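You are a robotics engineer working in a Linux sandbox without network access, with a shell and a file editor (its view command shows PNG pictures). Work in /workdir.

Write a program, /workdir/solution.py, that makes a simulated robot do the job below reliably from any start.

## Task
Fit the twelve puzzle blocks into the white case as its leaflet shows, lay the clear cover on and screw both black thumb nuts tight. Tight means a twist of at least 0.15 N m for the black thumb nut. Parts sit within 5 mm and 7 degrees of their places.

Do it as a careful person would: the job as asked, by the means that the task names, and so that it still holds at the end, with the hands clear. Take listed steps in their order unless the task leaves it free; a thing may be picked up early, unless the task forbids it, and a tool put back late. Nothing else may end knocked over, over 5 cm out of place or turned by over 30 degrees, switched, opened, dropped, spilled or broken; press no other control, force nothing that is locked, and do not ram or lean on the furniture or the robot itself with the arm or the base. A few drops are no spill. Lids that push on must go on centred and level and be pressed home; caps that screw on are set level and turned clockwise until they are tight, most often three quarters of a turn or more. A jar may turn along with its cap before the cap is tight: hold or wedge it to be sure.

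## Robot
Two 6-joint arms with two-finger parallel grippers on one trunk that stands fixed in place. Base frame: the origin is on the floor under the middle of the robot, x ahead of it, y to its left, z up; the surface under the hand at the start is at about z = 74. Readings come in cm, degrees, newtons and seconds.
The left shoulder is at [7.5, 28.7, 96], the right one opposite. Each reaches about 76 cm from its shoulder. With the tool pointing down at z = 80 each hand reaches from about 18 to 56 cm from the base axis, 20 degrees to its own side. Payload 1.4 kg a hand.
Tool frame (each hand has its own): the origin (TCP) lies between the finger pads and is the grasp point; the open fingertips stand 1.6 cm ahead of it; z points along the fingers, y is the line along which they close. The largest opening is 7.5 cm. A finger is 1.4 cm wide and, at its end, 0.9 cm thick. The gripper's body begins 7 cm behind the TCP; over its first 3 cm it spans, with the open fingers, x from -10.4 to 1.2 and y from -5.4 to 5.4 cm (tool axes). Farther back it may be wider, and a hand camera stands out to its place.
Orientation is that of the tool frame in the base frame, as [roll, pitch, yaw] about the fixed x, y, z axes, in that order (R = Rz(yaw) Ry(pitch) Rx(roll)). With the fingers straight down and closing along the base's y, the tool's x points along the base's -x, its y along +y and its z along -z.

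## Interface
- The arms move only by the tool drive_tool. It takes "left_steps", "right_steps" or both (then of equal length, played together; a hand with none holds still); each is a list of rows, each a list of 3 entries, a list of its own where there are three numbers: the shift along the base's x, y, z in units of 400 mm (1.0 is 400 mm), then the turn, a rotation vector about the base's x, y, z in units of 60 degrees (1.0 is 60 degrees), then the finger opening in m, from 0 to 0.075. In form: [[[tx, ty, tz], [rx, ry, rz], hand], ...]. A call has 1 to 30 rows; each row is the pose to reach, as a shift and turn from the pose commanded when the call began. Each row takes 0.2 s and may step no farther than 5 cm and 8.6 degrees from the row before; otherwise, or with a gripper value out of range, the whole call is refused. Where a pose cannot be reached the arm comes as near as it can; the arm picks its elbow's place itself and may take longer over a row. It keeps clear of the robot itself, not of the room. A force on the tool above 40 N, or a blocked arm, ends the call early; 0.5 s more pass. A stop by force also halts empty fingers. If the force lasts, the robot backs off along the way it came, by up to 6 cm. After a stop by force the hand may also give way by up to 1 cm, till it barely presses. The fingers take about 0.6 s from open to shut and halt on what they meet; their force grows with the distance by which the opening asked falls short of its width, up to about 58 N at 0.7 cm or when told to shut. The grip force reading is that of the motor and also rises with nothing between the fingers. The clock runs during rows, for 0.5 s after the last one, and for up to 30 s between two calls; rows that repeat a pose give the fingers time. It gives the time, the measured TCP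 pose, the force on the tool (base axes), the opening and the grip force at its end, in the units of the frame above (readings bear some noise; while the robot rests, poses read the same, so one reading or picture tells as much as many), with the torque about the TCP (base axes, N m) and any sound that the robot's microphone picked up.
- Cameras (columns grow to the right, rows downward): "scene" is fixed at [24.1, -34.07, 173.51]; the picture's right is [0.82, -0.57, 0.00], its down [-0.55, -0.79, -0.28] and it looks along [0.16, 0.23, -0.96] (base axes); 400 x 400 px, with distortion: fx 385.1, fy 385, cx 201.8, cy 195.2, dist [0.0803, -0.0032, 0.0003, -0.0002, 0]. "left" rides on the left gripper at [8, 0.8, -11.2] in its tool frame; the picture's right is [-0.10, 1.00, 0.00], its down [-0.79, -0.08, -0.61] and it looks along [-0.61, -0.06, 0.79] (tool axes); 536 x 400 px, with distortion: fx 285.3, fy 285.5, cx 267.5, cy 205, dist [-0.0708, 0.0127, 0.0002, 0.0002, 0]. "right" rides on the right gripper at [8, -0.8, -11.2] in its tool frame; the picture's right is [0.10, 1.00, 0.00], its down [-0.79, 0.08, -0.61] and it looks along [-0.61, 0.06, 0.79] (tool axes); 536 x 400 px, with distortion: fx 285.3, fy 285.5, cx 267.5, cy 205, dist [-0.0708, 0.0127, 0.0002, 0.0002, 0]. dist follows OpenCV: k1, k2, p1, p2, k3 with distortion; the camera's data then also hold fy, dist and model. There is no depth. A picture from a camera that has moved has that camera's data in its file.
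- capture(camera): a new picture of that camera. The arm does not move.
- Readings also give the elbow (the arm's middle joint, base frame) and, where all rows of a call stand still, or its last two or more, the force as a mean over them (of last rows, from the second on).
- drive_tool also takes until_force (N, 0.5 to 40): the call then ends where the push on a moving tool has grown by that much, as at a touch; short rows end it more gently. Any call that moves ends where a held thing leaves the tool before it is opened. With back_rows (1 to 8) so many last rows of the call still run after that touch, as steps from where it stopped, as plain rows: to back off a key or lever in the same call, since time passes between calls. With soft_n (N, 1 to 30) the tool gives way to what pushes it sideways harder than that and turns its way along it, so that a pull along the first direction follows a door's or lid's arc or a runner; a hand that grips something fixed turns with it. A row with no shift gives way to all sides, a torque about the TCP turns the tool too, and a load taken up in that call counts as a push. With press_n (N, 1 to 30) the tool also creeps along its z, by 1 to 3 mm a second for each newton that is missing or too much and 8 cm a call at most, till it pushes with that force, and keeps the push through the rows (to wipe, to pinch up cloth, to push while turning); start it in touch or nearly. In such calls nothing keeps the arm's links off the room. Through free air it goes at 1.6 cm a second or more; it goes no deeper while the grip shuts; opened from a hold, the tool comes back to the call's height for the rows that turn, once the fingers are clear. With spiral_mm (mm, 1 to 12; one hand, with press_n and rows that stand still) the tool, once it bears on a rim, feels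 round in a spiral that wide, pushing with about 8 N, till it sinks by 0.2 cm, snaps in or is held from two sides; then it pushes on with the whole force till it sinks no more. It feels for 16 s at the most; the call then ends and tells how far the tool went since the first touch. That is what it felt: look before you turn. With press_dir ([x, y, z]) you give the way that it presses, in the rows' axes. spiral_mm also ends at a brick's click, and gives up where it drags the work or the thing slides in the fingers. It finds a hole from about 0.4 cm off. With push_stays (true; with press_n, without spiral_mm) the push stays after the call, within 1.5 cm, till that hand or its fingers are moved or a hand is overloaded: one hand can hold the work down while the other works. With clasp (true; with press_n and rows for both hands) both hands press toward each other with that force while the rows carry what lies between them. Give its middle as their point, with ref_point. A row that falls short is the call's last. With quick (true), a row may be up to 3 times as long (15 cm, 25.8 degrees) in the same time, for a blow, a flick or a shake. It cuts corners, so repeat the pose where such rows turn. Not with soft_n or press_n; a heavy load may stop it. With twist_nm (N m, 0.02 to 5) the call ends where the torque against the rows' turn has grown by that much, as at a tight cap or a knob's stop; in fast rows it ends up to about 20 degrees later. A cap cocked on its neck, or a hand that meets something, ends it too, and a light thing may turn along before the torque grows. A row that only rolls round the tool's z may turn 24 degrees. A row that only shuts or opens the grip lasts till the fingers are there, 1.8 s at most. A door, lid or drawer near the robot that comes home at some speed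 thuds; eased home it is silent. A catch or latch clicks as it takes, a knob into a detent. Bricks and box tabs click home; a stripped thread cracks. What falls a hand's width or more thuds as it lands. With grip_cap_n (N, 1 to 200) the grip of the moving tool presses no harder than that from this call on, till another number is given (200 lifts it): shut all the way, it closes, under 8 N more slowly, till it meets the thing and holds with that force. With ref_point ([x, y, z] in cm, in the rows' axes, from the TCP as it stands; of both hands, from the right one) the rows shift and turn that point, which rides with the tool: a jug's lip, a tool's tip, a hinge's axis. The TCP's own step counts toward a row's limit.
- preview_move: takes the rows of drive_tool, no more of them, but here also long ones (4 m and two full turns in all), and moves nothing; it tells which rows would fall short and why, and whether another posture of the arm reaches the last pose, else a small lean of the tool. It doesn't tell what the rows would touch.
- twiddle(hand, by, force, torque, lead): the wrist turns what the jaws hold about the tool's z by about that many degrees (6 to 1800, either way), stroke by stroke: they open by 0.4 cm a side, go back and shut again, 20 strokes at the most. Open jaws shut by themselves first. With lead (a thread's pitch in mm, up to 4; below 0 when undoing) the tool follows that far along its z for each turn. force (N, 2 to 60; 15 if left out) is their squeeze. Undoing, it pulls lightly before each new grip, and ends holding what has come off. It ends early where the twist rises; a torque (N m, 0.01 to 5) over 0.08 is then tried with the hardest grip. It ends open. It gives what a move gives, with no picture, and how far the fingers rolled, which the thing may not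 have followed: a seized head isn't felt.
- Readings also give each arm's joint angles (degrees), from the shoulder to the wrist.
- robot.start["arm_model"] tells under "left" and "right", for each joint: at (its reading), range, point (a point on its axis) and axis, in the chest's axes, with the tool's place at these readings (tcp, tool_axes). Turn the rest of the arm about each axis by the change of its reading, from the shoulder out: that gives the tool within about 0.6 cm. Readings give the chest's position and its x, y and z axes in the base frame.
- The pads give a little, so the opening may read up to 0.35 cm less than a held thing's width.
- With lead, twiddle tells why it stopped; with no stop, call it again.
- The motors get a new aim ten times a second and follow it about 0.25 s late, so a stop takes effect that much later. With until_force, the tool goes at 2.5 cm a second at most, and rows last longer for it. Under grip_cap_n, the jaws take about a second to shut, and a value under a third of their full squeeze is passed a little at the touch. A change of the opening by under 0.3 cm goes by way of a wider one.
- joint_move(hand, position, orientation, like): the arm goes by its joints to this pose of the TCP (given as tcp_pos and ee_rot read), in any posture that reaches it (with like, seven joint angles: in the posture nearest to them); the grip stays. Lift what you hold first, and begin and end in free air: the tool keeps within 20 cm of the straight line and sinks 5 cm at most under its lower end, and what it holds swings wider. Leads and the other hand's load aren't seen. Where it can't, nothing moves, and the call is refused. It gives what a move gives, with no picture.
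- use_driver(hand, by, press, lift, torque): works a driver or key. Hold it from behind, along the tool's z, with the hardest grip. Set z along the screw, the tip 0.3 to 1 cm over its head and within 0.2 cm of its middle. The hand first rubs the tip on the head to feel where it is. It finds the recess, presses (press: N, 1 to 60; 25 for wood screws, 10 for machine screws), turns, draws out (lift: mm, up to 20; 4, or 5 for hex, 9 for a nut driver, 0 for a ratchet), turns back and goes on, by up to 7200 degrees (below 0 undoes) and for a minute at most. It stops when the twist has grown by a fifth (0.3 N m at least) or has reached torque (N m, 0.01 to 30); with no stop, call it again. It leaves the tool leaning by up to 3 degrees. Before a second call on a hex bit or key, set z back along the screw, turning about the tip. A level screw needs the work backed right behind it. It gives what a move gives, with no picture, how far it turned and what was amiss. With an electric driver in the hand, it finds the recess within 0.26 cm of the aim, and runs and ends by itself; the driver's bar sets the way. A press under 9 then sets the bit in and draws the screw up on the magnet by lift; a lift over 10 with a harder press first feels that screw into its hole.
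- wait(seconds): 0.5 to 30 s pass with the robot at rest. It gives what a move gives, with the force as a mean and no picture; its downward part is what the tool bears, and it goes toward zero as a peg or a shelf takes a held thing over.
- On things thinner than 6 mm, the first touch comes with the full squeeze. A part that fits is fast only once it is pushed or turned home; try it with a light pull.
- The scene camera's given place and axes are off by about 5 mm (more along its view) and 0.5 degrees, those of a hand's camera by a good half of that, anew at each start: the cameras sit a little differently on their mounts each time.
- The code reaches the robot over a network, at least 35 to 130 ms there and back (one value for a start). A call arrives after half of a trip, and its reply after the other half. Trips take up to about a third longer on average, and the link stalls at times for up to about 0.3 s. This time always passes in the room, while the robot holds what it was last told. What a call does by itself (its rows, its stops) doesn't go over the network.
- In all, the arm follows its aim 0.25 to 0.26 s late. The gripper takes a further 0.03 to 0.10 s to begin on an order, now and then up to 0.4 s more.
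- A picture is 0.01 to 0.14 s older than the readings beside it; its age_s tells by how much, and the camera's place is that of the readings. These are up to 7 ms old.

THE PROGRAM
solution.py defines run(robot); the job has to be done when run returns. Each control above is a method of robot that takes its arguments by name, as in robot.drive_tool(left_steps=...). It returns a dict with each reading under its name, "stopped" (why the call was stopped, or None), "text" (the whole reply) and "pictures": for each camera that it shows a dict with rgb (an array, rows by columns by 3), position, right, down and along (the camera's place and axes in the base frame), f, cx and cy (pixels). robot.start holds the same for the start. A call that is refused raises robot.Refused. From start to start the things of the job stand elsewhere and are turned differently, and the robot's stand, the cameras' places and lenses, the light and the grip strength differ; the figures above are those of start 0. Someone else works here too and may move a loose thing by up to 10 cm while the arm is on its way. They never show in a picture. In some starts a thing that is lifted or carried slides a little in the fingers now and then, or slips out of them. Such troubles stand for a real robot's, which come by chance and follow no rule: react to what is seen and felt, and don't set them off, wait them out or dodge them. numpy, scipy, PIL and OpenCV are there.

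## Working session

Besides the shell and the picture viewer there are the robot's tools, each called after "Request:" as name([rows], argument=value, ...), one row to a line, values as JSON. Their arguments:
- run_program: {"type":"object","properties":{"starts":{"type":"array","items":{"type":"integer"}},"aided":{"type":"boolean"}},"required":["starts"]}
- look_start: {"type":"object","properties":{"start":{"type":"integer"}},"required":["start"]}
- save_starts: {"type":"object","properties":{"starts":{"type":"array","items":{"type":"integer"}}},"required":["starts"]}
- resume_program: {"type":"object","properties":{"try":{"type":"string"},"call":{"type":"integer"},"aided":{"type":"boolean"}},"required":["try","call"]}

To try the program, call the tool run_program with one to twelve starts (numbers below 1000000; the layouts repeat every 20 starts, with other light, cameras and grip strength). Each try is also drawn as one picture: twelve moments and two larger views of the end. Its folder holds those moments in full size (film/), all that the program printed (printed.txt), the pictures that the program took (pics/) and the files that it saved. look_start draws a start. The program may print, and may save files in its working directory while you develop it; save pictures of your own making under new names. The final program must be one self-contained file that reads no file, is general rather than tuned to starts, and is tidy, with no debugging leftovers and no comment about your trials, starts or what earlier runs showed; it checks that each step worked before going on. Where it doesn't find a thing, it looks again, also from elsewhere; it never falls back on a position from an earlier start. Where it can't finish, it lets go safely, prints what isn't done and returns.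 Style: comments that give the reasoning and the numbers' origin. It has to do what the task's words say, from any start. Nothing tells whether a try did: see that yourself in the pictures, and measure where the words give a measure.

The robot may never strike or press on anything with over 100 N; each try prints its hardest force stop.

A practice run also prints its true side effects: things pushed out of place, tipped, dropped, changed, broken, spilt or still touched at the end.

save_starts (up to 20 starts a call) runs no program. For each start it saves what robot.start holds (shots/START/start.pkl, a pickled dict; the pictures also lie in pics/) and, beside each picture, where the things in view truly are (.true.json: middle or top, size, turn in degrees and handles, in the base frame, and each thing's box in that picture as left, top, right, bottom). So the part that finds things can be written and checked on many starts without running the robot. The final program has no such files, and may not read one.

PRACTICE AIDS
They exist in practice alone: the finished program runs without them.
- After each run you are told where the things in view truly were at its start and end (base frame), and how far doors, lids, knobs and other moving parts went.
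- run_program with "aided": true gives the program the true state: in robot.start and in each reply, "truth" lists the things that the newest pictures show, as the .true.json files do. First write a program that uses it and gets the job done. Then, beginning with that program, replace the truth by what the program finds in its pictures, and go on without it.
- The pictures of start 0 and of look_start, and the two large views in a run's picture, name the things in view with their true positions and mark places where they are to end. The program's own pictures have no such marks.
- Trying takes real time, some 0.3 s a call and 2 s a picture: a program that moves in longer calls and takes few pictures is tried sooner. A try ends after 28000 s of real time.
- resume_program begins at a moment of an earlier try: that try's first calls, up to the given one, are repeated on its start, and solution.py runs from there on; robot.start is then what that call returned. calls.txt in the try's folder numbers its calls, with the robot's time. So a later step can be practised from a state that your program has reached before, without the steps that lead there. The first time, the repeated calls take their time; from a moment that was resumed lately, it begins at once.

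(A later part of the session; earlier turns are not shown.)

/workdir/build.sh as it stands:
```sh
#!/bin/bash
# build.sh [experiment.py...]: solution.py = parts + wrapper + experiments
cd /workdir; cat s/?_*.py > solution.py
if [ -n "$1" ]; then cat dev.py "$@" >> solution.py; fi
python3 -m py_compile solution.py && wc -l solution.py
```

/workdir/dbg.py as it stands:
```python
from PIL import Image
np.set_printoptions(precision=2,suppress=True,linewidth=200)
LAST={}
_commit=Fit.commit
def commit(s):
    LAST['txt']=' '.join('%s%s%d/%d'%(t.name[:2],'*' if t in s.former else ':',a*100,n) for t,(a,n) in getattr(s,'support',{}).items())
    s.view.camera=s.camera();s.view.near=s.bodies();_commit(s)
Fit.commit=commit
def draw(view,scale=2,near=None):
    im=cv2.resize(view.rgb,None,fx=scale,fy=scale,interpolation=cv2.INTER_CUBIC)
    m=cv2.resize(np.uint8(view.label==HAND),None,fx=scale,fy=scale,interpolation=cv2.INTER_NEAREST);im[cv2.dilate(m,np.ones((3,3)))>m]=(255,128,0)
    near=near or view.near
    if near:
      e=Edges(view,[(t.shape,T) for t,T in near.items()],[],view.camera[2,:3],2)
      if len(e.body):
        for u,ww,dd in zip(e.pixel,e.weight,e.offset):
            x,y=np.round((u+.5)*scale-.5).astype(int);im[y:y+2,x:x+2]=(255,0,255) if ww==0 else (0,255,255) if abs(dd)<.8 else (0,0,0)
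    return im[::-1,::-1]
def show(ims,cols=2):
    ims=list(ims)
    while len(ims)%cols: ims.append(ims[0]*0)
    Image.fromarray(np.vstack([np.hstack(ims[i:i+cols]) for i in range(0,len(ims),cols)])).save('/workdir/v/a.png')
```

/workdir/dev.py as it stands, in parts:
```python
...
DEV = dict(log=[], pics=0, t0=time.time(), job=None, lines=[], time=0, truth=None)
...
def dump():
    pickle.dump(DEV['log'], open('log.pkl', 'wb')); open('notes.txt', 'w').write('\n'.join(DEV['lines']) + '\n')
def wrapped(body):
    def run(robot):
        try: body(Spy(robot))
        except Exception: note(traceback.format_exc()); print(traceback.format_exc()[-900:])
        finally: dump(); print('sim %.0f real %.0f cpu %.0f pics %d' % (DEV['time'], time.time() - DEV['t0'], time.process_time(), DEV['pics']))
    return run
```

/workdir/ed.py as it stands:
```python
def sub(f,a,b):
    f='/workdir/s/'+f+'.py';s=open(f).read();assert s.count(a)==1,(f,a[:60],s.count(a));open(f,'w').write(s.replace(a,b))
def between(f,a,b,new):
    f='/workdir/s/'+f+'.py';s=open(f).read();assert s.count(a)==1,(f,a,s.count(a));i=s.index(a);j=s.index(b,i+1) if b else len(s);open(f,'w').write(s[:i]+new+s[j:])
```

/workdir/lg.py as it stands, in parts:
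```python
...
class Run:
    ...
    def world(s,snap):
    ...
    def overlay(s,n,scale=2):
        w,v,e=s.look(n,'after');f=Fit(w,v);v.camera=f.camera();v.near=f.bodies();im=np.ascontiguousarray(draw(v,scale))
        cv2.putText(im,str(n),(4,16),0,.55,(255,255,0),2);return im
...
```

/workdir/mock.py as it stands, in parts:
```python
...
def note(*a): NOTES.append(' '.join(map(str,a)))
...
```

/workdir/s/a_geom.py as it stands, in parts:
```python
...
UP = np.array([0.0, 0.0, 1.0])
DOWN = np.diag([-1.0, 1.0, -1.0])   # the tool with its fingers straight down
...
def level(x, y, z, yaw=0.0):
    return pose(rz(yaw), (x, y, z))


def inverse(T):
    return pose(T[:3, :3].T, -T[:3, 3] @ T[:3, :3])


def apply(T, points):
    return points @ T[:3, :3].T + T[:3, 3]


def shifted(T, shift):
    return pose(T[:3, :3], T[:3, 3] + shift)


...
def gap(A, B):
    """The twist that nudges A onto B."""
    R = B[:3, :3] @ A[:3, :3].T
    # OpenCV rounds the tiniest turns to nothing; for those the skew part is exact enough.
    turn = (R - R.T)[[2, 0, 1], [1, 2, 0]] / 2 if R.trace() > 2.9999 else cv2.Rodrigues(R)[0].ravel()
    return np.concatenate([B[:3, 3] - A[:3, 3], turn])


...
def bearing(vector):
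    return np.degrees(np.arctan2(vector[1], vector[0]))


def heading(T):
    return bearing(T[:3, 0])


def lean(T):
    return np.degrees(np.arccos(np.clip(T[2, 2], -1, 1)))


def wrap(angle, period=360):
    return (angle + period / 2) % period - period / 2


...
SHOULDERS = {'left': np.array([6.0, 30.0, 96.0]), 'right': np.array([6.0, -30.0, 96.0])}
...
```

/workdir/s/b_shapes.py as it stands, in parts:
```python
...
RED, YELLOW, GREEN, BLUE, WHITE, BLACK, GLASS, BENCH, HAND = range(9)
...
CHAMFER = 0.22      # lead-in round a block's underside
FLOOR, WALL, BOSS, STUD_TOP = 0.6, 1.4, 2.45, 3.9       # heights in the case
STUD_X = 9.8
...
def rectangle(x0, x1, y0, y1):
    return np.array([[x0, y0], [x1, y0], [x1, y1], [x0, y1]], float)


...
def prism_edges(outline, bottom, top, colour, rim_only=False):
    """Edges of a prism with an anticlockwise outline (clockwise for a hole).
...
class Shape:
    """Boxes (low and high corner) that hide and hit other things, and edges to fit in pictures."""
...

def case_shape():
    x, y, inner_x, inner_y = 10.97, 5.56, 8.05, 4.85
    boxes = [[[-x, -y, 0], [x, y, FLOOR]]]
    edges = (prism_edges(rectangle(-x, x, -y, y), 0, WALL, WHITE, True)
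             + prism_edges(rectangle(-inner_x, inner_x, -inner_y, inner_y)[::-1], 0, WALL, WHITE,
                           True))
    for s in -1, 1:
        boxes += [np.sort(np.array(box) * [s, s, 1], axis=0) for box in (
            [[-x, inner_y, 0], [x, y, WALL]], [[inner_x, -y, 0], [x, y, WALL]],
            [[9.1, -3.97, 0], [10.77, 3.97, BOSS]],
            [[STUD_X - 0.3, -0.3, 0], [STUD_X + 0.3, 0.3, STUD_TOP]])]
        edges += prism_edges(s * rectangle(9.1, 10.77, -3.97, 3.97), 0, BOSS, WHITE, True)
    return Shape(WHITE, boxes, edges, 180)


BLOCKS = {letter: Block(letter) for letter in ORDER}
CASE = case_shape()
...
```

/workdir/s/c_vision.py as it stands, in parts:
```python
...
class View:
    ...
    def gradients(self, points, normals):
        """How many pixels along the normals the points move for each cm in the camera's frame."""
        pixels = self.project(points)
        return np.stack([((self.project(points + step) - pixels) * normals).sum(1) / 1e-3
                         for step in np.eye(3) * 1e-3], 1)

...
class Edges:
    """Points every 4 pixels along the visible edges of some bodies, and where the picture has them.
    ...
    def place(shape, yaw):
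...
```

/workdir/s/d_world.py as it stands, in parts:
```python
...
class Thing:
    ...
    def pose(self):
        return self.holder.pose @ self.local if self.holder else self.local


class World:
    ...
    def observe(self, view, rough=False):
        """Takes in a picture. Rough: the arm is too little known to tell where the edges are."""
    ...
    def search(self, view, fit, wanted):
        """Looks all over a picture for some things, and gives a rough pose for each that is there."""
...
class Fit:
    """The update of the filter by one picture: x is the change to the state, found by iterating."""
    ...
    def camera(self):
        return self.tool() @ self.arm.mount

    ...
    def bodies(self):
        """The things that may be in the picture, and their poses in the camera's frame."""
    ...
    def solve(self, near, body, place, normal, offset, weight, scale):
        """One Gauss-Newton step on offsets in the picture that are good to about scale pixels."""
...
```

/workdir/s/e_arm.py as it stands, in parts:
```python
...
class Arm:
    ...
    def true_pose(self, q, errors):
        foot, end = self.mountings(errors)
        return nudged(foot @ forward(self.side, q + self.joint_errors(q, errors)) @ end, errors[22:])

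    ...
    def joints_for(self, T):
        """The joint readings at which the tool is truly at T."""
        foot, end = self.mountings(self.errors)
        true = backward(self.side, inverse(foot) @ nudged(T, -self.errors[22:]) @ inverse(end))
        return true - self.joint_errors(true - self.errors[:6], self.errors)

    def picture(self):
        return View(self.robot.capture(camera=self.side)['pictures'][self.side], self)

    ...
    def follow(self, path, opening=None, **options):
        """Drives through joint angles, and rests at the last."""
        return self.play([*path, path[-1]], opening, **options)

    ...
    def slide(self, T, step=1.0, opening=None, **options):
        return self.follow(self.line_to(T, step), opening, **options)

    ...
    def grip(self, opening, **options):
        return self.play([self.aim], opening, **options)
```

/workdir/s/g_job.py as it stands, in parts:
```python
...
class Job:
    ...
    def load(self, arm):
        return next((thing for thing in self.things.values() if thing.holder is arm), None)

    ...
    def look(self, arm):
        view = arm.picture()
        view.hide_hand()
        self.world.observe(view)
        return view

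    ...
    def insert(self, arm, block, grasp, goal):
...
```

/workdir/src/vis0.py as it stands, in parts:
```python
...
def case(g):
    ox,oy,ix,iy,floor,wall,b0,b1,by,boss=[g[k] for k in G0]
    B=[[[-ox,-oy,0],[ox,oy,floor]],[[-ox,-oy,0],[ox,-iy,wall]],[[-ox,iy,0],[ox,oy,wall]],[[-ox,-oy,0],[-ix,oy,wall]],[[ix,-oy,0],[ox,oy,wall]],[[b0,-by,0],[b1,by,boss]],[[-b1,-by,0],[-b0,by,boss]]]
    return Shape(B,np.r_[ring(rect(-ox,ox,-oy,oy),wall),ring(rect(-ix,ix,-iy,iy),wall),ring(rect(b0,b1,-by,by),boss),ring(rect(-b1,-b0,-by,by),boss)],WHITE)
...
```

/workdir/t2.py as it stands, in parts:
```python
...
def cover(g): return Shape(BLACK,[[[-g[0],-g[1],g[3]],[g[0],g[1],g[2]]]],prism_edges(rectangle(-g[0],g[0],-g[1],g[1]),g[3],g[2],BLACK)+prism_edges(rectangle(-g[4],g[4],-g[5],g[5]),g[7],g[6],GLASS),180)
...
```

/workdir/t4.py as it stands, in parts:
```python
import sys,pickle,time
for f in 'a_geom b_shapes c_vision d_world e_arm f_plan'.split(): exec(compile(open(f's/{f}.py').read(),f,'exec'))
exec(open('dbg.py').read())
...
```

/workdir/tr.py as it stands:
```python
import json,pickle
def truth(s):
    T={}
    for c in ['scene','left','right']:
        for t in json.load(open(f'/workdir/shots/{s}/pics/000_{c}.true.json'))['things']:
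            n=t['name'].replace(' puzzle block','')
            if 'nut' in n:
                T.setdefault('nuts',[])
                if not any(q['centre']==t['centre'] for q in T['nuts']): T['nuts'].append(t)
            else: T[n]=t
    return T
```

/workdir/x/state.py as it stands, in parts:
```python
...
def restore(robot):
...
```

Request:
resume_program(try="011_start9", call=167, aided=true)

```text
start 9: the program ran to its end; ended at 365 s after 42 calls; force stops 0; side effects: none; picture: runs/012_start9/film.png
truly, at the start (base frame, cm): puzzle case middle [30.6, -0.4, 75.9], turned -94.0 degrees; straight puzzle block middle [44.2, 30.0, 74.9], turned 116.0 degrees; squat puzzle block middle [24.1, 26.4, 74.9], turned -78.0 degrees; branched puzzle block middle [50.6, -29.6, 74.9], turned -98.0 degrees; corner puzzle block middle [42.7, -29.9, 74.9], turned 1.0 degrees; elbow puzzle block middle [61.4, -30.3, 74.9], turned 169.0 degrees; cross puzzle block middle [40.0, 22.5, 74.9], turned 100.0 degrees; forked puzzle block middle [49.2, -19.3, 74.9], turned 46.0 degrees; zigzag puzzle block middle [31.3, 25.5, 74.9], turned 87.0 degrees; arch puzzle block middle [34.0, -28.3, 74.9], turned 163.0 degrees; hammer puzzle block middle [46.3, 14.7, 74.9], turned -76.0 degrees; stair puzzle block middle [23.6, 17.7, 74.9], turned 130.0 degrees; stepped puzzle block middle [34.8, -18.4, 74.9], turned -160.0 degrees; window cover middle [45.9, -1.9, 75.1], turned -87.0 degrees; black thumb nut middle [35.1, 17.0, 74.7], turned -94.0 degrees; black thumb nut middle [49.7, 22.4, 74.7], turned -9.0 degrees
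truly, at the end (base frame, cm): puzzle case middle [30.7, -0.1, 75.9], turned -103.0 degrees; straight puzzle block middle [44.2, 30.0, 74.9], turned 116.0 degrees; squat puzzle block middle [24.1, 26.4, 74.9], turned -78.0 degrees; branched puzzle block middle [50.6, -29.6, 74.9], turned -98.0 degrees; corner puzzle block middle [42.7, -29.9, 74.9], turned 1.0 degrees; elbow puzzle block middle [61.4, -30.3, 74.9], turned 169.0 degrees; cross puzzle block middle [40.0, 22.5, 74.9], turned 100.0 degrees; forked puzzle block middle [49.2, -19.3, 74.9], turned 46.0 degrees; zigzag puzzle block middle [31.3, 25.5, 74.9], turned 87.0 degrees; arch puzzle block middle [34.0, -28.3, 74.9], turned 163.0 degrees; hammer puzzle block middle [46.3, 14.7, 74.9], turned -76.0 degrees; stair puzzle block middle [23.6, 17.7, 74.9], turned 130.0 degrees; stepped puzzle block middle [34.8, -18.4, 74.9], turned -160.0 degrees; window cover middle [30.7, -0.2, 77.5], turned -103.0 degrees; black thumb nut middle [32.9, 9.5, 77.5], turned -161.0 degrees; black thumb nut middle [49.7, 22.4, 74.7], turned -9.0 degrees
sim 365 real 402 cpu 2 pics 21
```

```bash
cd /workdir; grep -v "look " runs/012_start9/notes.txt | cut -c1-200
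```

```text
 341.9 #7 p4 56 yaw 57.1 M [0.14 0.03 0.05] F [-1.5  0.3  0.3] [([32.1, 9.7, 77.5], -129.0)] [([31.2, -0.1, 75.9], -95.0)]
 343.1 #9 p5 53 yaw 54.3 M [0.01 0.04 0.04] F [-1.2 -0.2  0.1] [([32.1, 9.7, 77.5], -132.0)] [([31.2, -0.1, 75.9], -95.0)]
 344.3 #11 p6 50 yaw 51.2 M [-0.01  0.02  0.07] F [-0.4  0.2 -0.5] [([32.2, 9.7, 77.5], -135.0)] [([31.3, -0.1, 75.9], -96.0)]
 345.6 #13 p7 47 yaw 48.5 M [0.15 0.06 0.09] F [-0.4  0.1  0.3] [([32.2, 9.7, 77.5], -137.0)] [([31.3, -0.1, 75.9], -96.0)]
 346.8 #15 p8 44 yaw 45.4 M [0.1  0.07 0.06] F [-0.1 -0.2  0.1] [([32.3, 9.7, 77.5], -140.0)] [([31.3, -0.1, 75.9], -96.0)]
 348.0 #17 p9 41 yaw 42.8 M [0.08 0.01 0.14] F [-0.2 -0.3 -0.2] [([32.3, 9.7, 77.5], -141.0)] [([31.3, -0.1, 75.9], -96.0)]
 349.3 #19 p10 38 yaw 39.5 M [0.06 0.05 0.11] F [ 0.4  0.3 -0.8] [([32.3, 9.7, 77.5], -142.0)] [([31.3, -0.1, 75.9], -96.0)]
 351.0 #21 p11 35 yaw 35.7 M [-0.07 -0.01  0.06] F [ 0.1  1.5 -0.2] [([32.3, 9.7, 77.5], -142.0)] [([31.3, -0.1, 75.9], -96.0)]
 352.2 #23 p12 32 yaw 33.8 M [0.03 0.   0.1 ] F [-0.1 -0.2  0.3] [([32.3, 9.7, 77.5], -142.0)] [([31.3, -0.1, 75.9], -96.0)]
 353.6 #25 p13 29 yaw 30.5 M [0.09 0.04 0.12] F [ 1.6 -0.1  1. ] [([32.4, 9.7, 77.5], -144.0)] [([31.3, -0.1, 75.9], -96.0)]
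 354.8 #27 p14 26 yaw 27.8 M [0.12 0.03 0.13] F [-0.1 -1.3  0.6] [([32.4, 9.7, 77.5], -147.0)] [([31.3, -0.1, 75.9], -96.0)]
 356.1 #29 p15 23 yaw 25.0 M [0.05 0.01 0.17] F [-0.4  0.1 -0.1] [([32.5, 9.7, 77.5], -149.0)] [([31.3, -0.1, 75.9], -97.0)]
 357.3 #31 p16 20 yaw 21.9 M [0.03 0.11 0.15] F [1.1 0.1 0.2] [([32.7, 9.6, 77.5], -151.0)] [([31.4, -0.1, 76.0], -98.0)]
 358.6 #33 p17 17 yaw 19.2 M [0.01 0.02 0.19] F [ 0.8 -0.6 -1.2] [([32.8, 9.6, 77.5], -153.0)] [([31.3, -0.1, 75.9], -98.0)]
 359.9 #35 p18 14 yaw 16.2 M [-0.01  0.02  0.16] F [ 0.2 -1.4  0.5] [([32.8, 9.6, 77.5], -155.0)] [([31.2, -0.1, 75.9], -99.0)]
 361.1 #37 p19 11 yaw 13.0 M [-0.01 -0.01  0.17] F [-0.1 -0.1  0.1] [([32.8, 9.5, 77.5], -158.0)] [([30.9, -0.1, 75.9], -102.0)]
 362.4 #39 p20 8 yaw 9.8 M [0.02 0.06 0.21] F [ 0.9 -0.1  0. ] [([32.9, 9.5, 77.5], -161.0)] [([30.7, -0.1, 75.9], -103.0)]
 365.4 #42 p21 [([32.9, 9.5, 77.5], -161.0)] [([30.7, -0.1, 75.9], -103.0)]
```

```bash
cd /workdir; cat > x/e6.py <<'EOF'
def tru(word):
    return [(t['centre'], t.get('yaw')) for t in (DEV['truth'] or []) if word in t['name']]
def body(robot):
    job, arm = restore(robot); w = job.world; nut = job.things['second nut']; grip = pose(DOWN, [-0.17, 0, 2.16])
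    goal = inverse(job.case.local) @ nut.local; c = nut.local[:3, 3].copy()
    az = bearing(nut.pose[:3, 3] - SHOULDERS[arm.side])
    def tool(yaw, dz=0):
        return level(*c, az + yaw) @ level(0, 0, dz) @ inverse(grip)
    def tell(*a):
        arm.picture()
        note(*a, 'yaw %.1f' % wrap(heading(arm.pose) - 180 - az), 'M', arm.moment, 'F', arm.force, 'tcp', 10 * (arm.pose[:3, 3] - c), 'lean %.1f' % (180 - lean(arm.pose)), tru('nut')[:1], tru('case'))
    arm.grip(0, grip_cap_n=200)
    for dz in -0.5, -1, -1.5, -2:
        arm.follow([arm.joints_for(tool(80, dz))] * 2); tell(dz)
    arm.follow([arm.joints_for(tool(y, dz)) for y in np.arange(76, 59, -4)])
    for y in np.arange(56, -80, -8):
        arm.follow([arm.joints_for(tool(y + k, dz)) for k in (4, 0, 0)]); tell(y)
        s = DEV['log'][-2]['o']['text']; 
        if 'sound' in s or 'crack' in s: note(s[-200:])
    arm.follow([arm.joints_for(tool(y, 0))] * 2); tell('up')
    arm.grip(4); arm.slide(shifted(arm.pose, 4 * UP), 0.7, 4); job.look(arm); note(tru('nut')[:1], tru('case'))
run = wrapped(body)
EOF
./build.sh x/state.py x/e6.py
```

```text
1724 solution.py
```

Request:
resume_program(try="011_start9", call=167, aided=true)

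```text
start 9: the program ran to its end; ended at 374 s after 52 calls; force stops 0; side effects: none; picture: runs/013_start9/film.png
truly, at the start (base frame, cm): puzzle case middle [30.6, -0.4, 75.9], turned -94.0 degrees; straight puzzle block middle [44.2, 30.0, 74.9], turned 116.0 degrees; squat puzzle block middle [24.1, 26.4, 74.9], turned -78.0 degrees; branched puzzle block middle [50.6, -29.6, 74.9], turned -98.0 degrees; corner puzzle block middle [42.7, -29.9, 74.9], turned 1.0 degrees; elbow puzzle block middle [61.4, -30.3, 74.9], turned 169.0 degrees; cross puzzle block middle [40.0, 22.5, 74.9], turned 100.0 degrees; forked puzzle block middle [49.2, -19.3, 74.9], turned 46.0 degrees; zigzag puzzle block middle [31.3, 25.5, 74.9], turned 87.0 degrees; arch puzzle block middle [34.0, -28.3, 74.9], turned 163.0 degrees; hammer puzzle block middle [46.3, 14.7, 74.9], turned -76.0 degrees; stair puzzle block middle [23.6, 17.7, 74.9], turned 130.0 degrees; stepped puzzle block middle [34.8, -18.4, 74.9], turned -160.0 degrees; window cover middle [45.9, -1.9, 75.1], turned -87.0 degrees; black thumb nut middle [35.1, 17.0, 74.7], turned -94.0 degrees; black thumb nut middle [49.7, 22.4, 74.7], turned -9.0 degrees
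truly, at the end (base frame, cm): puzzle case middle [23.2, 4.3, 75.9], turned -157.0 degrees; straight puzzle block middle [44.2, 30.0, 74.9], turned 116.0 degrees; squat puzzle block middle [24.1, 26.4, 74.9], turned -78.0 degrees; branched puzzle block middle [50.6, -29.6, 74.9], turned -98.0 degrees; corner puzzle block middle [42.7, -29.9, 74.9], turned 1.0 degrees; elbow puzzle block middle [61.4, -30.3, 74.9], turned 169.0 degrees; cross puzzle block middle [40.0, 22.5, 74.9], turned 100.0 degrees; forked puzzle block middle [49.2, -19.3, 74.9], turned 46.0 degrees; zigzag puzzle block middle [31.3, 25.5, 74.9], turned 87.0 degrees; arch puzzle block middle [34.0, -28.3, 74.9], turned 163.0 degrees; hammer puzzle block middle [46.3, 14.7, 74.9], turned -76.0 degrees; stair puzzle block middle [23.6, 17.7, 74.9], turned 130.0 degrees; stepped puzzle block middle [34.8, -18.4, 74.9], turned -160.0 degrees; window cover middle [23.1, 4.3, 77.4], turned -157.0 degrees; black thumb nut middle [32.1, 8.2, 77.6], turned 120.0 degrees; black thumb nut middle [49.7, 22.4, 74.7], turned -9.0 degrees
sim 374 real 127 cpu 4 pics 26
```

```bash
cd /workdir; grep -v "look " runs/013_start9/notes.txt | cut -c1-220
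```

```text
 339.9 #6 p4 -0.5 yaw 79.2 M [-0.18 -0.09  0.01] F [0.4 0.9 1.9] tcp [-1.41 -1.27 20.81] lean 0.1 [([32.1, 9.7, 77.6], -107.0)] [([31.2, -0.1, 75.9], -95.0)]
 341.1 #8 p5 -1 yaw 79.2 M [ 0.   -0.07 -0.03] F [0.  1.2 6.1] tcp [-1.31 -1.07 20.32] lean 0.1 [([32.1, 9.7, 77.5], -107.0)] [([31.2, -0.1, 75.9], -95.0)]
 342.4 #10 p6 -1.5 yaw 79.2 M [ 0.13 -0.03 -0.05] F [-0.5  1.5  9.1] tcp [-1.5  -1.45 19.91] lean 0.1 [([32.1, 9.7, 77.5], -107.0)] [([31.2, -0.1, 75.9], -95.0)]
 343.6 #12 p7 -2 yaw 79.2 M [ 0.23 -0.05 -0.04] F [-0.2  2.5 12.6] tcp [-1.5  -1.35 19.51] lean 0.1 [([32.1, 9.7, 77.5], -107.0)] [([31.2, -0.1, 75.9], -95.0)]
 346.8 #15 p8 56 yaw 56.9 M [ 0.03 -0.14  0.08] F [-2.   1.1 11.1] tcp [-2.31 -1.02 19.4 ] lean 0.9 [([32.1, 9.7, 77.5], -129.0)] [([31.2, -0.1, 75.9], -95.0)]
 348.3 #17 p9 48 yaw 49.4 M [0.35 0.2  0.1 ] F [ 0.7 -0.2 10.4] tcp [-2.43 -0.75 19.42] lean 0.9 [([32.1, 9.7, 77.5], -136.0)] [([31.2, -0.1, 76.0], -95.0)]
 349.8 #19 p10 40 yaw 41.8 M [0.37 0.15 0.13] F [-0.1 -1.2 10.4] tcp [-2.53 -0.09 19.56] lean 1.0 [([32.1, 9.7, 77.5], -144.0)] [([31.2, -0.1, 76.0], -95.0)]
 351.2 #21 p11 32 yaw 34.4 M [0.32 0.11 0.24] F [ 0.5  0.3 11.7] tcp [-2.58 -0.02 19.59] lean 0.8 [([32.1, 9.7, 77.5], -151.0)] [([31.2, -0.1, 75.9], -95.0)]
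 352.6 #23 p12 24 yaw 27.0 M [0.27 0.05 0.32] F [ 0.6  0.  10.5] tcp [-2.52  0.13 19.51] lean 0.8 [([32.1, 9.7, 77.5], -158.0)] [([31.2, -0.1, 75.9], -95.0)]
 354.1 #25 p13 16 yaw 18.7 M [ 0.17 -0.02  0.22] F [-1.1  0.4  9.9] tcp [-2.43  0.5  19.23] lean 0.6 [([32.1, 9.7, 77.5], -161.0)] [([31.2, -0.1, 75.9], -95.0)]
 355.6 #27 p14 8 yaw 11.0 M [-0.02  0.07  0.3 ] F [-0.2  1.3  8.8] tcp [-2.07  1.64 19.05] lean 0.4 [([32.1, 9.8, 77.5], -163.0)] [([30.9, 0.1, 75.9], -97.0)]
 357.0 #29 p15 0 yaw 3.9 M [ 0.15 -0.01  0.4 ] F [-1.5  1.  10.6] tcp [-1.91  1.83 19.  ] lean 0.6 [([32.1, 9.8, 77.5], -169.0)] [([30.9, 0.1, 75.9], -97.0)]
 358.4 #31 p16 -8 yaw -4.1 M [0.06 0.01 0.46] F [-0.1 -0.4 10.5] tcp [-1.39  2.13 19.  ] lean 0.5 [([32.2, 9.8, 77.5], -176.0)] [([30.5, 0.1, 75.9], -100.0)]
 359.9 #33 p17 -16 yaw -12.8 M [0.08 0.03 0.35] F [ 0.2 -2.  10.8] tcp [-0.86  0.09 18.93] lean 0.2 [([32.2, 9.5, 77.5], 176.0)] [([29.3, 0.2, 75.9], -107.0)]
 361.4 #35 p18 -24 yaw -20.5 M [ 0.08 -0.08  0.41] F [-1.6 -1.4  9.9] tcp [-0.44 -1.03 18.82] lean 0.2 [([32.2, 9.4, 77.5], 169.0)] [([28.7, 0.2, 75.9], -111.0)]
 362.8 #37 p19 -32 yaw -27.7 M [-0.06  0.01  0.44] F [-2.3 -1.8 11.2] tcp [ 1.23 -1.92 18.65] lean 0.9 [([32.4, 9.2, 77.5], 162.0)] [([28.0, 0.5, 75.9], -116.0)]
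 364.2 #39 p20 -40 yaw -36.7 M [0.05 0.15 0.38] F [-1.6 -1.8 11.4] tcp [ 0.96 -5.02 18.45] lean 1.6 [([32.2, 8.8, 77.5], 154.0)] [([26.6, 0.7, 75.9], -125.0)]
 365.7 #41 p21 -48 yaw -44.8 M [0.1  0.45 0.41] F [ 0.4 -1.9 10.4] tcp [ 2.78 -5.42 18.77] lean 1.6 [([32.4, 8.8, 77.5], 146.0)] [([25.8, 1.6, 75.9], -132.0)]
 367.1 #43 p22 -56 yaw -52.8 M [0.   0.3  0.36] F [-2.2 -1.7 10.4] tcp [ 1.35 -7.49 18.46] lean 2.0 [([32.2, 8.5, 77.5], 138.0)] [([24.7, 2.1, 75.9], -139.0)]
 368.6 #45 p23 -64 yaw -61.4 M [-0.14  0.18  0.27] F [-1.6 -0.9 10.8] tcp [ 2.35 -8.92 18.45] lean 2.2 [([32.2, 8.3, 77.5], 130.0)] [([23.9, 3.0, 75.9], -147.0)]
 370.0 #47 p24 -72 yaw -69.5 M [-0.06  0.19  0.33] F [-1.  -2.  11.1] tcp [  0.38 -11.63  18.25] lean 2.7 [([31.9, 8.0, 77.5], 122.0)] [([23.0, 3.9, 75.9], -155.0)]
 371.3 #49 p25 up yaw -71.1 M [-0.11  0.04  0.15] F [ 1.1 -2.  -0.2] tcp [ 2.21 -9.8  20.  ] lean 2.6 [([32.1, 8.1, 77.6], 120.0)] [([23.2, 4.2, 75.9], -157.0)]
 374.3 #52 p26 [([32.1, 8.2, 77.6], 120.0)] [([23.2, 4.3, 75.9], -157.0)]
```

```bash
cd /workdir; python3 - <<'EOF'
from lg import *
r=Run('008_9')
ims=[]
for e in r.looks:
    print(e['n'],end=' ')
w,v,e=r.look(18,'after')
for n in (18,24):
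    im=r.overlay(n,3); ims.append(im[150:900])
show(ims,1)
EOF
grep -n "p1[5-9] \|p2[0-4] " runs/008_start9/notes.txt | grep look | cut -c1-120
```

```text
3 9 4 10 5 11 6 12 7 13 8 14 15 16 17 18 19 20 21 22 23 24 25 26 27 28 29 30 31 32 33 34 35 36 37 38 39 40 41 42 43 44 14:  83.2 #32 p15 look 15 l  0.1s I:100/66 X:93/47 T:96/54 fi:100/20
15:  85.6 #34 p16 look 16 l  0.1s I:100/74 X:93/76 T:100/34 fi:96/33
17:  95.0 #39 p17 look 17 l  0.3s I:100/35 X:100/43 L:92/14 F:100/18 T:100/22 N:100/14 ca:83/430 co:100/43 fi:95/21 se:1
18:  96.9 #41 p18 look 18 l  0.2s I:100/34 Y:100/10 X:100/41 L:90/10 F:100/18 T:100/17 ca:78/378 co:100/41 fi:86/22 se:1
24: 115.3 #60 p19 look 19 l  0.2s I:100/34 X:100/39 L:90/11 F:100/18 T:100/11 W:100/12 ca:75/368 co:100/43 fi:80/21 se:1
26: 119.4 #63 p20 look 20 l  0.3s I:100/55 Y:100/11 X:100/42 L:100/12 F:100/18 T:100/21 N:100/19 ca:79/424 co:100/46 fi:
29: 123.8 #65 p21 look 21 l  0.2s P:100/54 X:94/39 Z:100/45 T:100/28 W:96/31
30: 126.2 #67 p22 look 22 l  0.2s P:100/62 X:95/46 Z:100/41 T:100/33 W:96/29
32: 135.7 #73 p23 look 23 l  0.2s I:97/45 P:100/47 ca:98/297 co:100/136
33: 137.3 #75 p24 look 24 l  0.2s I:97/49 P:100/47 W:100/10 ca:97/274 co:100/130
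```

View /workdir/v/a.png

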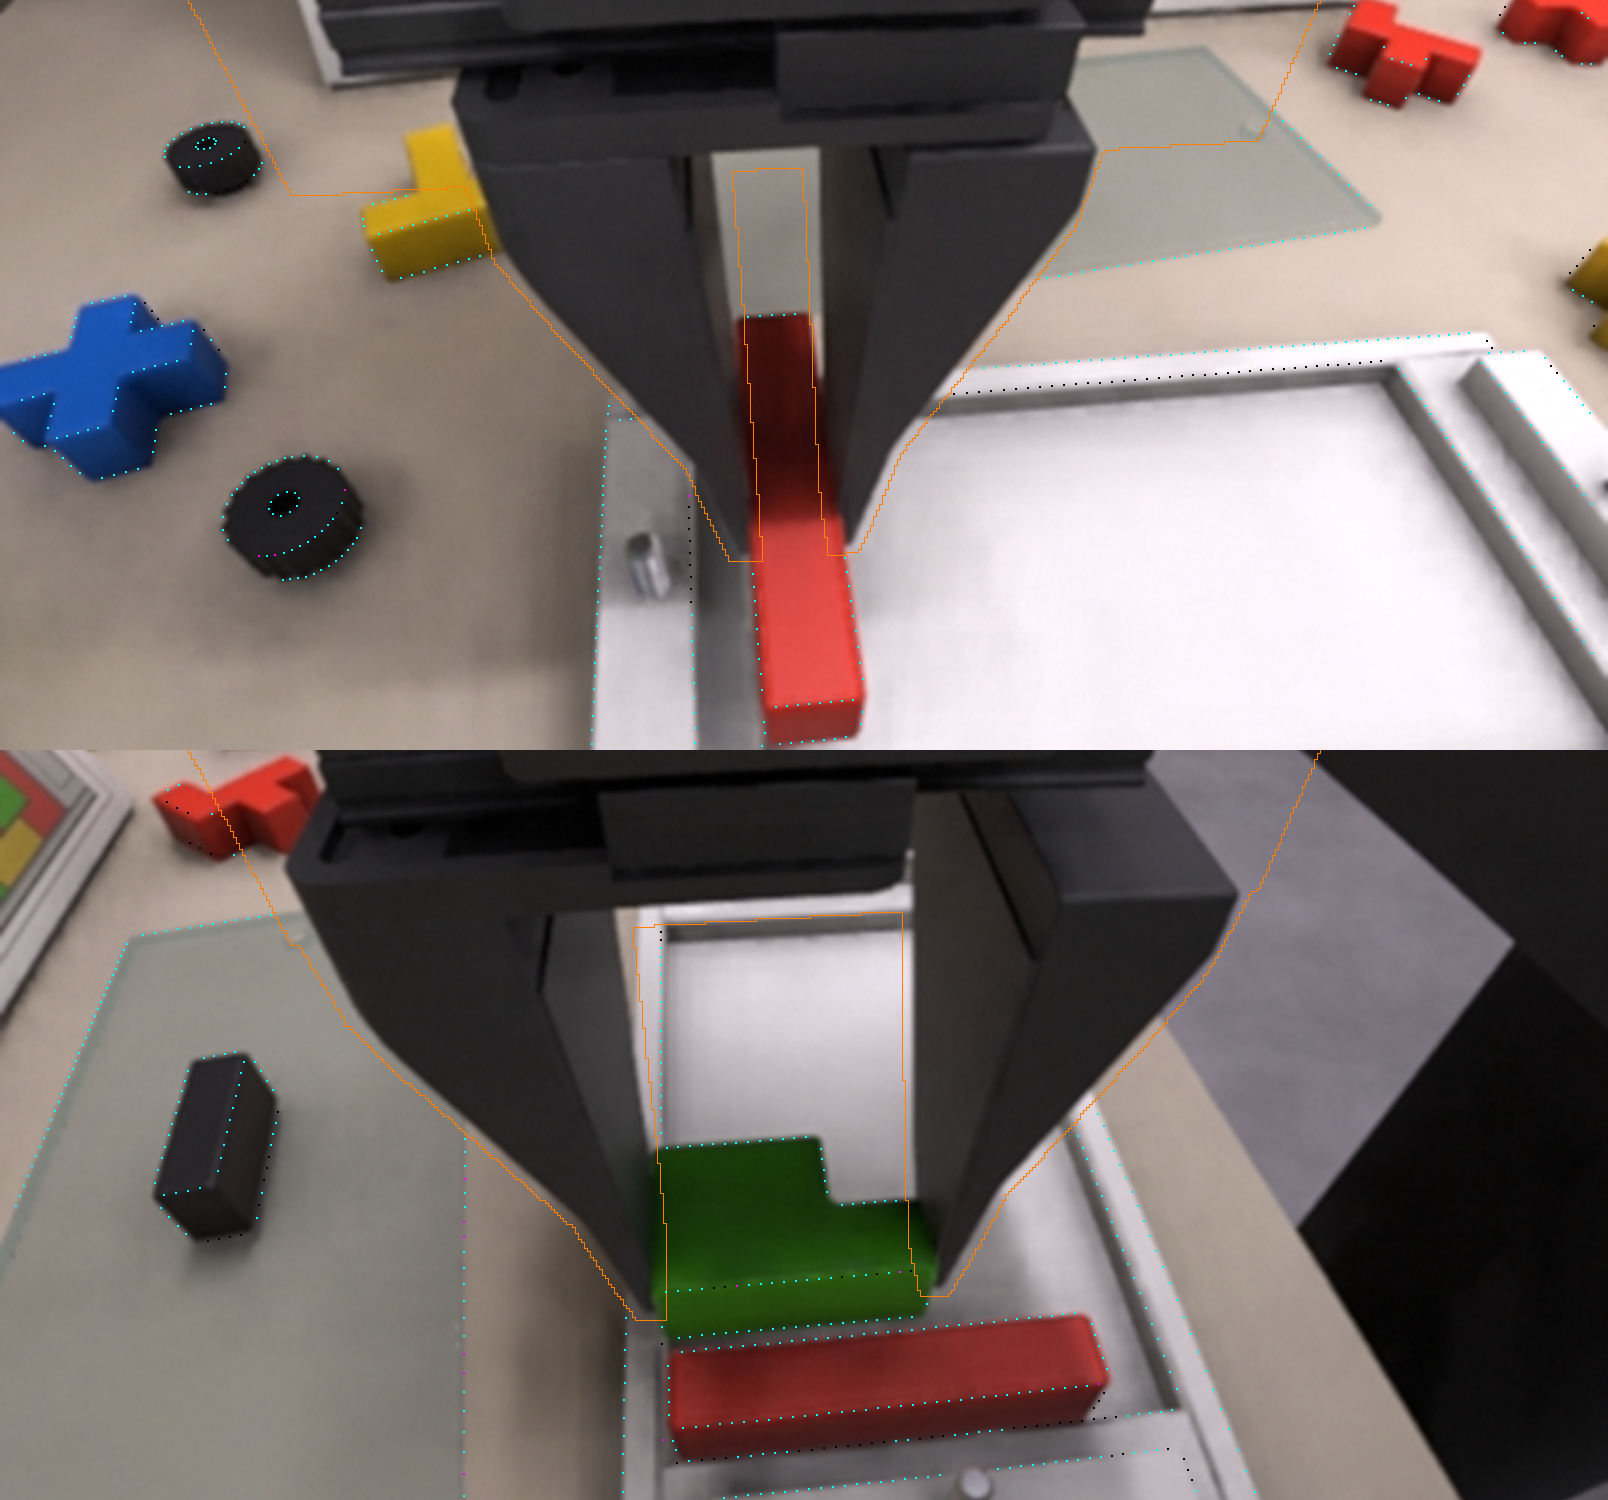

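```bash
cd /workdir; cat > t15.py <<'EOF'
from lg import *
import collections
data=[]
for nm in sys.argv[1:]:
  r=Run(nm)
  for e in r.looks:
    w=r.world(e['after'])
    if w.case.local is None or not w.case.sure or w.cover.in_case or w.cover.holder: continue
    w,v,e=r.look(e['n'],'after');f=Fit(w,v);near=f.bodies();cam=f.camera()
    if w.case not in near: continue
    E=Edges(v,[(t.shape,T) for t,T in near.items()],[],cam[2,:3],4)
    if not len(E.body): continue
    m=(E.body==list(near).index(w.case))
    if m.sum()<150 or near[w.case][2,3]>32: continue
    T=near[w.case];p=apply(inverse(T),E.place[m]);g=v.gradients(E.place[m],E.normal[m])@T[:3,:3]
    ed=CASE.edges;a,b=ed[:,0],ed[:,1];t=np.clip(((p[:,None]-a)*(b-a)).sum(2)/((b-a)**2).sum(1),0,1)
    k=np.linalg.norm(p[:,None]-a-t[...,None]*(b-a),axis=2).argmin(1)
    eye=inverse(T)[:3,3];crease=((eye-p)*ed[k,3]).sum(1)>0
    data.append(dict(p=p,g=g,k=k,crease=crease,off=E.offset[m],w=E.weight[m],behind=E.behind[m],n=(nm,e['n']),out=ed[k,3],eye=eye))
pickle.dump(data,open('/tmp/case.pkl','wb'));print(len(data))
EOF
OMP_NUM_THREADS=1 python3 t15.py 008_0 008_9 007_5 007_6 007_7 007_8 007_19 010_17 010_1
cat > t16.py <<'EOF'
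from lg import *
data=pickle.load(open('/tmp/case.pkl','rb'))
names=[]
for e in CASE.edges:
    m=(e[0]+e[1])/2;s=np.sign(m[0]) if abs(m[0])>.1 else 1
    names.append('%s|x%.2f y%.2f'%('X' if abs(e[3][0])>.5 else 'Y',abs(m[0]),abs(m[1])))
groups=sorted({(names[k],c) for d in data for k,c in zip(d['k'],d['crease'])});G=len(groups)
X=np.zeros(2*G+1);P=np.zeros((len(data),6))
for it in range(12):
    H=np.diag(np.r_[np.full(G,1/.2**2),np.full(G,1/.03**2),1]);b=-H@X;R=[];keep=[]
    for i,d in enumerate(data):
        gi=np.array([groups.index((names[k],c)) for k,c in zip(d['k'],d['crease'])]);n=len(gi)
        A=np.zeros((n,2*G+1));A[np.arange(n),gi]=(d['g']*d['out']).sum(1);A[np.arange(n),G+gi]=d['g'][:,2];A[:,-1]=1
        B=np.c_[d['g'],np.cross(d['p'],d['g'])];res=d['off']-A@X-B@P[i]
        w=d['w']/(1+(res/(1.5 if it<4 else .7))**2)**2*.3;pr=np.diag(np.array([.1,.1,.1,.01,.01,.01])**-2.)
        Hp=B.T@(w[:,None]*B)+pr;C=A.T@(w[:,None]*B);bp=B.T@(w*res)-pr@P[i]
        H+=A.T@(w[:,None]*A)-C@np.linalg.solve(Hp,C.T);b+=A.T@(w*res)-C@np.linalg.solve(Hp,bp);keep.append((Hp,C,bp));R.append(np.c_[gi,res,d['w']])
    dx=np.linalg.solve(H,b);X+=dx
    for i,(Hp,C,bp) in enumerate(keep): P[i]+=np.linalg.solve(Hp,bp-C.T@dx)
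R=np.vstack(R);sd=np.sqrt(np.diag(np.linalg.inv(H)));print('px',X[-1])
for i,g in enumerate(groups):
    r=R[R[:,0]==i];f=r[:,2]>0
    print(g[0],'crease' if g[1] else 'outline',len(r),'found %.2f good %.2f'%(f.mean(),(f&(abs(r[:,1])<1)).mean()),'out %.2f±%.2f mm  z %.2f'%(10*X[i],10*sd[i],10*X[G+i]),'mad %.2f'%np.median(abs(r[f,1])))
EOF
OMP_NUM_THREADS=1 python3 t16.py
```

```text
140
px 0.09447298997073389
X|x10.77 y0.00 outline 3025 found 1.00 good 0.99 out 0.06±0.10 mm  z 0.18 mad 0.07
X|x10.77 y0.00 crease 1379 found 1.00 good 1.00 out -0.09±0.11 mm  z -0.05 mad 0.13
X|x10.97 y0.00 outline 1153 found 1.00 good 0.79 out 0.26±0.12 mm  z 0.85 mad 0.19
X|x10.97 y0.00 crease 1349 found 0.99 good 0.93 out -0.02±0.12 mm  z -0.04 mad 0.21
X|x8.05 y0.00 outline 1911 found 0.95 good 0.88 out -0.34±0.11 mm  z -0.07 mad 0.36
X|x8.05 y0.00 crease 2881 found 1.00 good 0.97 out 0.07±0.09 mm  z -0.58 mad 0.07
X|x9.10 y0.00 outline 1480 found 0.97 good 0.92 out -0.10±0.12 mm  z 0.17 mad 0.15
X|x9.10 y0.00 crease 3487 found 1.00 good 0.98 out -0.09±0.09 mm  z -0.07 mad 0.12
Y|x0.00 y4.85 outline 3315 found 0.98 good 0.95 out -0.78±0.09 mm  z -0.13 mad 0.22
Y|x0.00 y4.85 crease 4767 found 1.00 good 0.96 out -0.14±0.07 mm  z -0.92 mad 0.09
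Y|x0.00 y5.56 outline 6669 found 1.00 good 1.00 out -0.14±0.07 mm  z 0.79 mad 0.06
Y|x0.00 y5.56 crease 3023 found 1.00 good 1.00 out -0.38±0.09 mm  z 0.16 mad 0.07
Y|x9.93 y3.97 outline 1030 found 0.99 good 0.91 out -0.15±0.08 mm  z 0.18 mad 0.19
Y|x9.93 y3.97 crease 591 found 1.00 good 0.98 out 0.00±0.11 mm  z -0.56 mad 0.18
```

```bash
cd /workdir; sed -e "s/(names\[k\],c)/(names[k],0)/g" -e "s/np.full(G,1\/.03\*\*2)/np.full(G,1\/.1**2)/" t16.py > /tmp/t17.py; cp /tmp/t17.py t17.py; OMP_NUM_THREADS=1 python3 t17.py
```

```text
px 0.005040870864320876
X|x10.77 y0.00 outline 4404 found 1.00 good 0.99 out -0.04±0.09 mm  z 0.24 mad 0.09
X|x10.97 y0.00 outline 2502 found 1.00 good 0.85 out 0.18±0.09 mm  z 0.95 mad 0.21
X|x8.05 y0.00 outline 4792 found 0.98 good 0.93 out -0.14±0.07 mm  z -0.75 mad 0.14
X|x9.10 y0.00 outline 4967 found 0.99 good 0.96 out -0.13±0.08 mm  z 0.00 mad 0.12
Y|x0.00 y4.85 outline 8082 found 0.99 good 0.91 out -0.44±0.05 mm  z -1.35 mad 0.16
Y|x0.00 y5.56 outline 9692 found 1.00 good 1.00 out -0.15±0.06 mm  z 0.59 mad 0.09
Y|x9.93 y3.97 outline 1621 found 0.99 good 0.92 out 0.05±0.06 mm  z -0.45 mad 0.26
```

```bash
cd /workdir; cat > /tmp/p.py <<'EOF'
import sys; sys.path.insert(0,'/workdir')
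from ed import *
between('b_shapes','def case_shape','BLOCKS =','''def case_shape():
    x, y, inner_x, inner_y, bevel = 10.99, 5.55, 8.06, 4.89, 0.17
    boxes = [[[-x, -y, 0], [x, y, FLOOR]]]
    edges = (prism_edges(rectangle(-x, x, -y, y), 0, WALL, WHITE, True)
             + prism_edges(rectangle(-inner_x, inner_x, -inner_y, inner_y)[::-1], 0, WALL - bevel,
                           WHITE, True))
    for s in -1, 1:
        boxes += [np.sort(np.array(box) * [s, s, 1], axis=0) for box in (
            [[-x, inner_y, 0], [x, y, WALL - bevel]], [[-x, inner_y + 2 * bevel, 0], [x, y, WALL]],
            [[inner_x, -y, 0], [x, y, WALL - bevel]], [[9.11, -3.97, 0], [10.77, 3.97, BOSS]],
            [[STUD_X - 0.3, -0.3, 0], [STUD_X + 0.3, 0.3, STUD_TOP]])]
        edges += prism_edges(s * rectangle(9.11, 10.77, -3.97, 3.97), 0, BOSS, WHITE, True)
    return Shape(WHITE, boxes, edges, 180)


''')
sub('b_shapes','0.6, 1.4, 2.45, 3.9 ','0.6, 1.47, 2.45, 3.9')
EOF
python3 /tmp/p.py; cat runs/008_start10/notes.txt | cut -c1-170 | head -20; OMP_NUM_THREADS=1 python3 - <<'EOF'
from lg import *
r=Run('008_10');w,v,e=r.look(15)
a=v.arm;print(v.q,a.errors[:10]);print('sd',np.sqrt(np.diag(w.P))[a.slot][:10])
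J=np.array([gap(a.true_pose(v.q,a.errors),a.true_pose(v.q,a.errors+s))*1e4 for s in np.eye(28)*1e-4]).T
print('pose sd',np.sqrt(np.diag(J@w.P[a.slot,a.slot]@J.T))*[10,10,10,57,57,57])
f=Fit(w,v);v.camera=f.camera();v.near=f.bodies();im0=draw(v,1)
print({t.name:T[:2,3] for t,T in w.search(v,f,list(w.things.values())).items()},{t.name:t.local[:2,3] for t in v.near})
w.observe(v);print(LAST['txt']);show([im0,draw(v,1)])
EOF
```

```text
  51.9 #30 p14 look 3 l {'rough': True} 1.4s I*95/22 P*100/19 X*100/14 Z*100/20 W*90/11 ca*64/156
  51.9 #30 p14 look 9 r {'rough': True} 3.9s V*90/20 F*100/20 U*100/12 ca:73/182
  51.9 #30 p14 look 4 l {'rough': True} 1.9s I:100/27 P:96/27 V:0/17 X:93/16 Z:93/29 F:0/16 T*100/11 W:81/16 ca:64/170 fi*100/11 se*100/18
  51.9 #30 p14 look 10 r {'rough': True} 2.3s P:100/12 V:78/23 Y*100/18 L*100/21 Z:100/17 F:100/33 U*95/20 ca:54/216 se:100/11
  51.9 #30 p14 look 5 l {'rough': True} 2.3s I:58/12 P:100/18 Z:0/19 T:18/16 U:0/32 W:18/16 ca:60/264
  51.9 #30 p14 look 11 r {'rough': True} 3.0s V:100/10 L:100/22 F:100/23 U:100/20 N*100/15 W:0/20 ca:69/193 co*100/98
  51.9 #30 p14 look 6 l {'rough': True} 5.0s I:92/26 P:91/12 X:53/15 Z:72/25 W:66/15 ca:75/180 co:83/66 fi*100/12
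  51.9 #30 p14 look 12 r {'rough': True} 4.0s V:100/23 L:100/31 U:100/34 ca:94/118 co:100/88
  51.9 #30 p14 look 7 l {'rough': True} 3.9s Z:29/17 W:0/31 ca:65/142
  51.9 #30 p14 look 13 r {'rough': True} 2.9s V:100/36 Y:100/20 L:100/46 F:96/33 U:100/32 ca:87/133 co:100/48
  51.9 #30 p14 look 8 l {'rough': True} 3.6s I:79/43 V:0/12 X:56/37 L:0/26 F*63/11 T:52/25 U:0/21 W:48/31 ca:54/232 co:0/26 fi*78/14 se:100/11
  51.9 #30 p14 look 14 r {'rough': True} 2.6s I:100/14 Y:100/30 L:97/42 T:0/10 U:100/36 W:0/18 ca:100/179 co:100/89
  51.9 #30 p14 MOVE I left w 1.5 yaw 90 tilt 0 None
  85.7 #32 p15 look 15 l  1.5s I:52/25 P:8/23 X:3/29 Z:0/34 T:2/48 W:4/24 se:61/26
  85.7 #32 p15 Traceback (most recent call last):
  File "solution.py", line 1620, in run
    try: body(Spy(robot))
         ~~~~^^^^^^^^^^^^
  File "solution.py", line 1627, in body
    job.fit_block(job.things[k]); dump()
[-4.72 44.13 88.52 44.58 -0.53 89.06] [ 0.49 -3.66  2.42  4.34 -1.39 -0.02 -0.69 -0.28  0.06  0.21]
sd [0.65 1.05 1.21 0.8  0.29 0.42 0.33 0.68 0.68 0.54]
pose sd [3.91 4.42 1.75 0.42 0.45 0.42]
{'I': array([46.98, 29.5 ]), 'T': array([55.19, 24.41]), 'W': array([45.93, 17.86]), 'Z': array([33.17, 22.1 ]), 'second nut': array([41.33, 35.22])} {'I': array([47.99, 30.09]), 'P': array([30.31, 34.38]), 'V': array([ 38.69, -19.22]), 'Y': array([ 56.91, -21.87]), 'X': array([43.47, 29.06]), 'L': array([ 48.3 , -19.61]), 'Z': array([35.81, 23.7 ]), 'F': array([ 30.66, -19.65]), 'T': array([56.26, 26.91]), 'U': array([ 47.45, -11.97]), 'N': array([ 30.77, -29.57]), 'W': array([48.45, 20.65]), 'case': array([35.23,  3.55]), 'cover': array([51.51,  4.24]), 'second nut': array([43.28, 36.13])}
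I:52/25 P:8/23 X:3/29 Z:0/34 T:2/48 W:4/24 se:61/26
```

View /workdir/v/a.png

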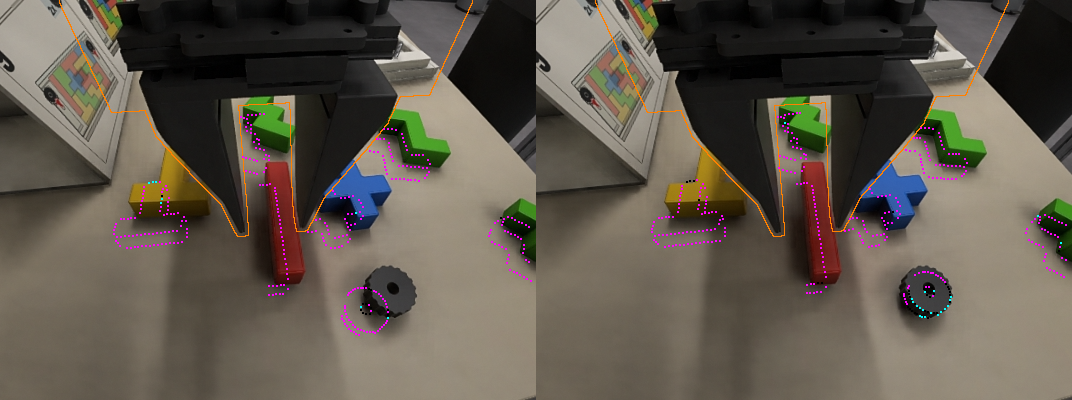

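```bash
cd /workdir; cat t8.py; ls runs
```

```text
from lg import *
from tr import truth
import time
NAMES=dict(straight='I',squat='P',branched='Y',corner='V',elbow='L',cross='X',forked='F',zigzag='Z',arch='U',hammer='T',stair='W',stepped='N')
for nm in sys.argv[1:]:
    r=Run(nm);t0=time.time();w,_,_=r.look(3,'before',0);views=[]
    for n in (3,9,4,10,5,11,6,12,7,13,8,14):
        e=[e for e in r.looks if e['n']==n][0];a=w.arms[e['side']=='right'];a.opening=e['opening'];v=View(r.picture(n),a);v.hide_hand();views.append(v)
    for v in views: w.observe(v,True)
    T=truth(int(nm.split('_')[1])%20)
    def err():
        E=np.array([np.r_[w.things[k].local[:2,3]-T[n]['centre'][:2],wrap(heading(w.things[k].local)-T[n]['yaw'],90)] for n,k in NAMES.items() if w.things[k].local is not None]);return E.mean(0),E.std(0)
    e0=[]
    print(nm,[n for n,t in w.things.items() if t.local is None],*e0,*err(),[x[:2,3] for x in find_bench(views,w.case.local)],'%.0fs'%(time.time()-t0))
002_start7
003_start0
004_start0
005_start0
005_start6
005_start9
006_start0
006_start1
006_start10
006_start13
006_start3
006_start6
006_start8
006_start9
007_start0
007_start1
007_start11
007_start19
007_start2
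007_start3
007_start4
007_start5
007_start6
007_start7
007_start8
007_start9
008_start0
008_start10
008_start9
009_start0
009_start9
010_start1
010_start17
010_start9
011_start9
012_start9
013_start9
```

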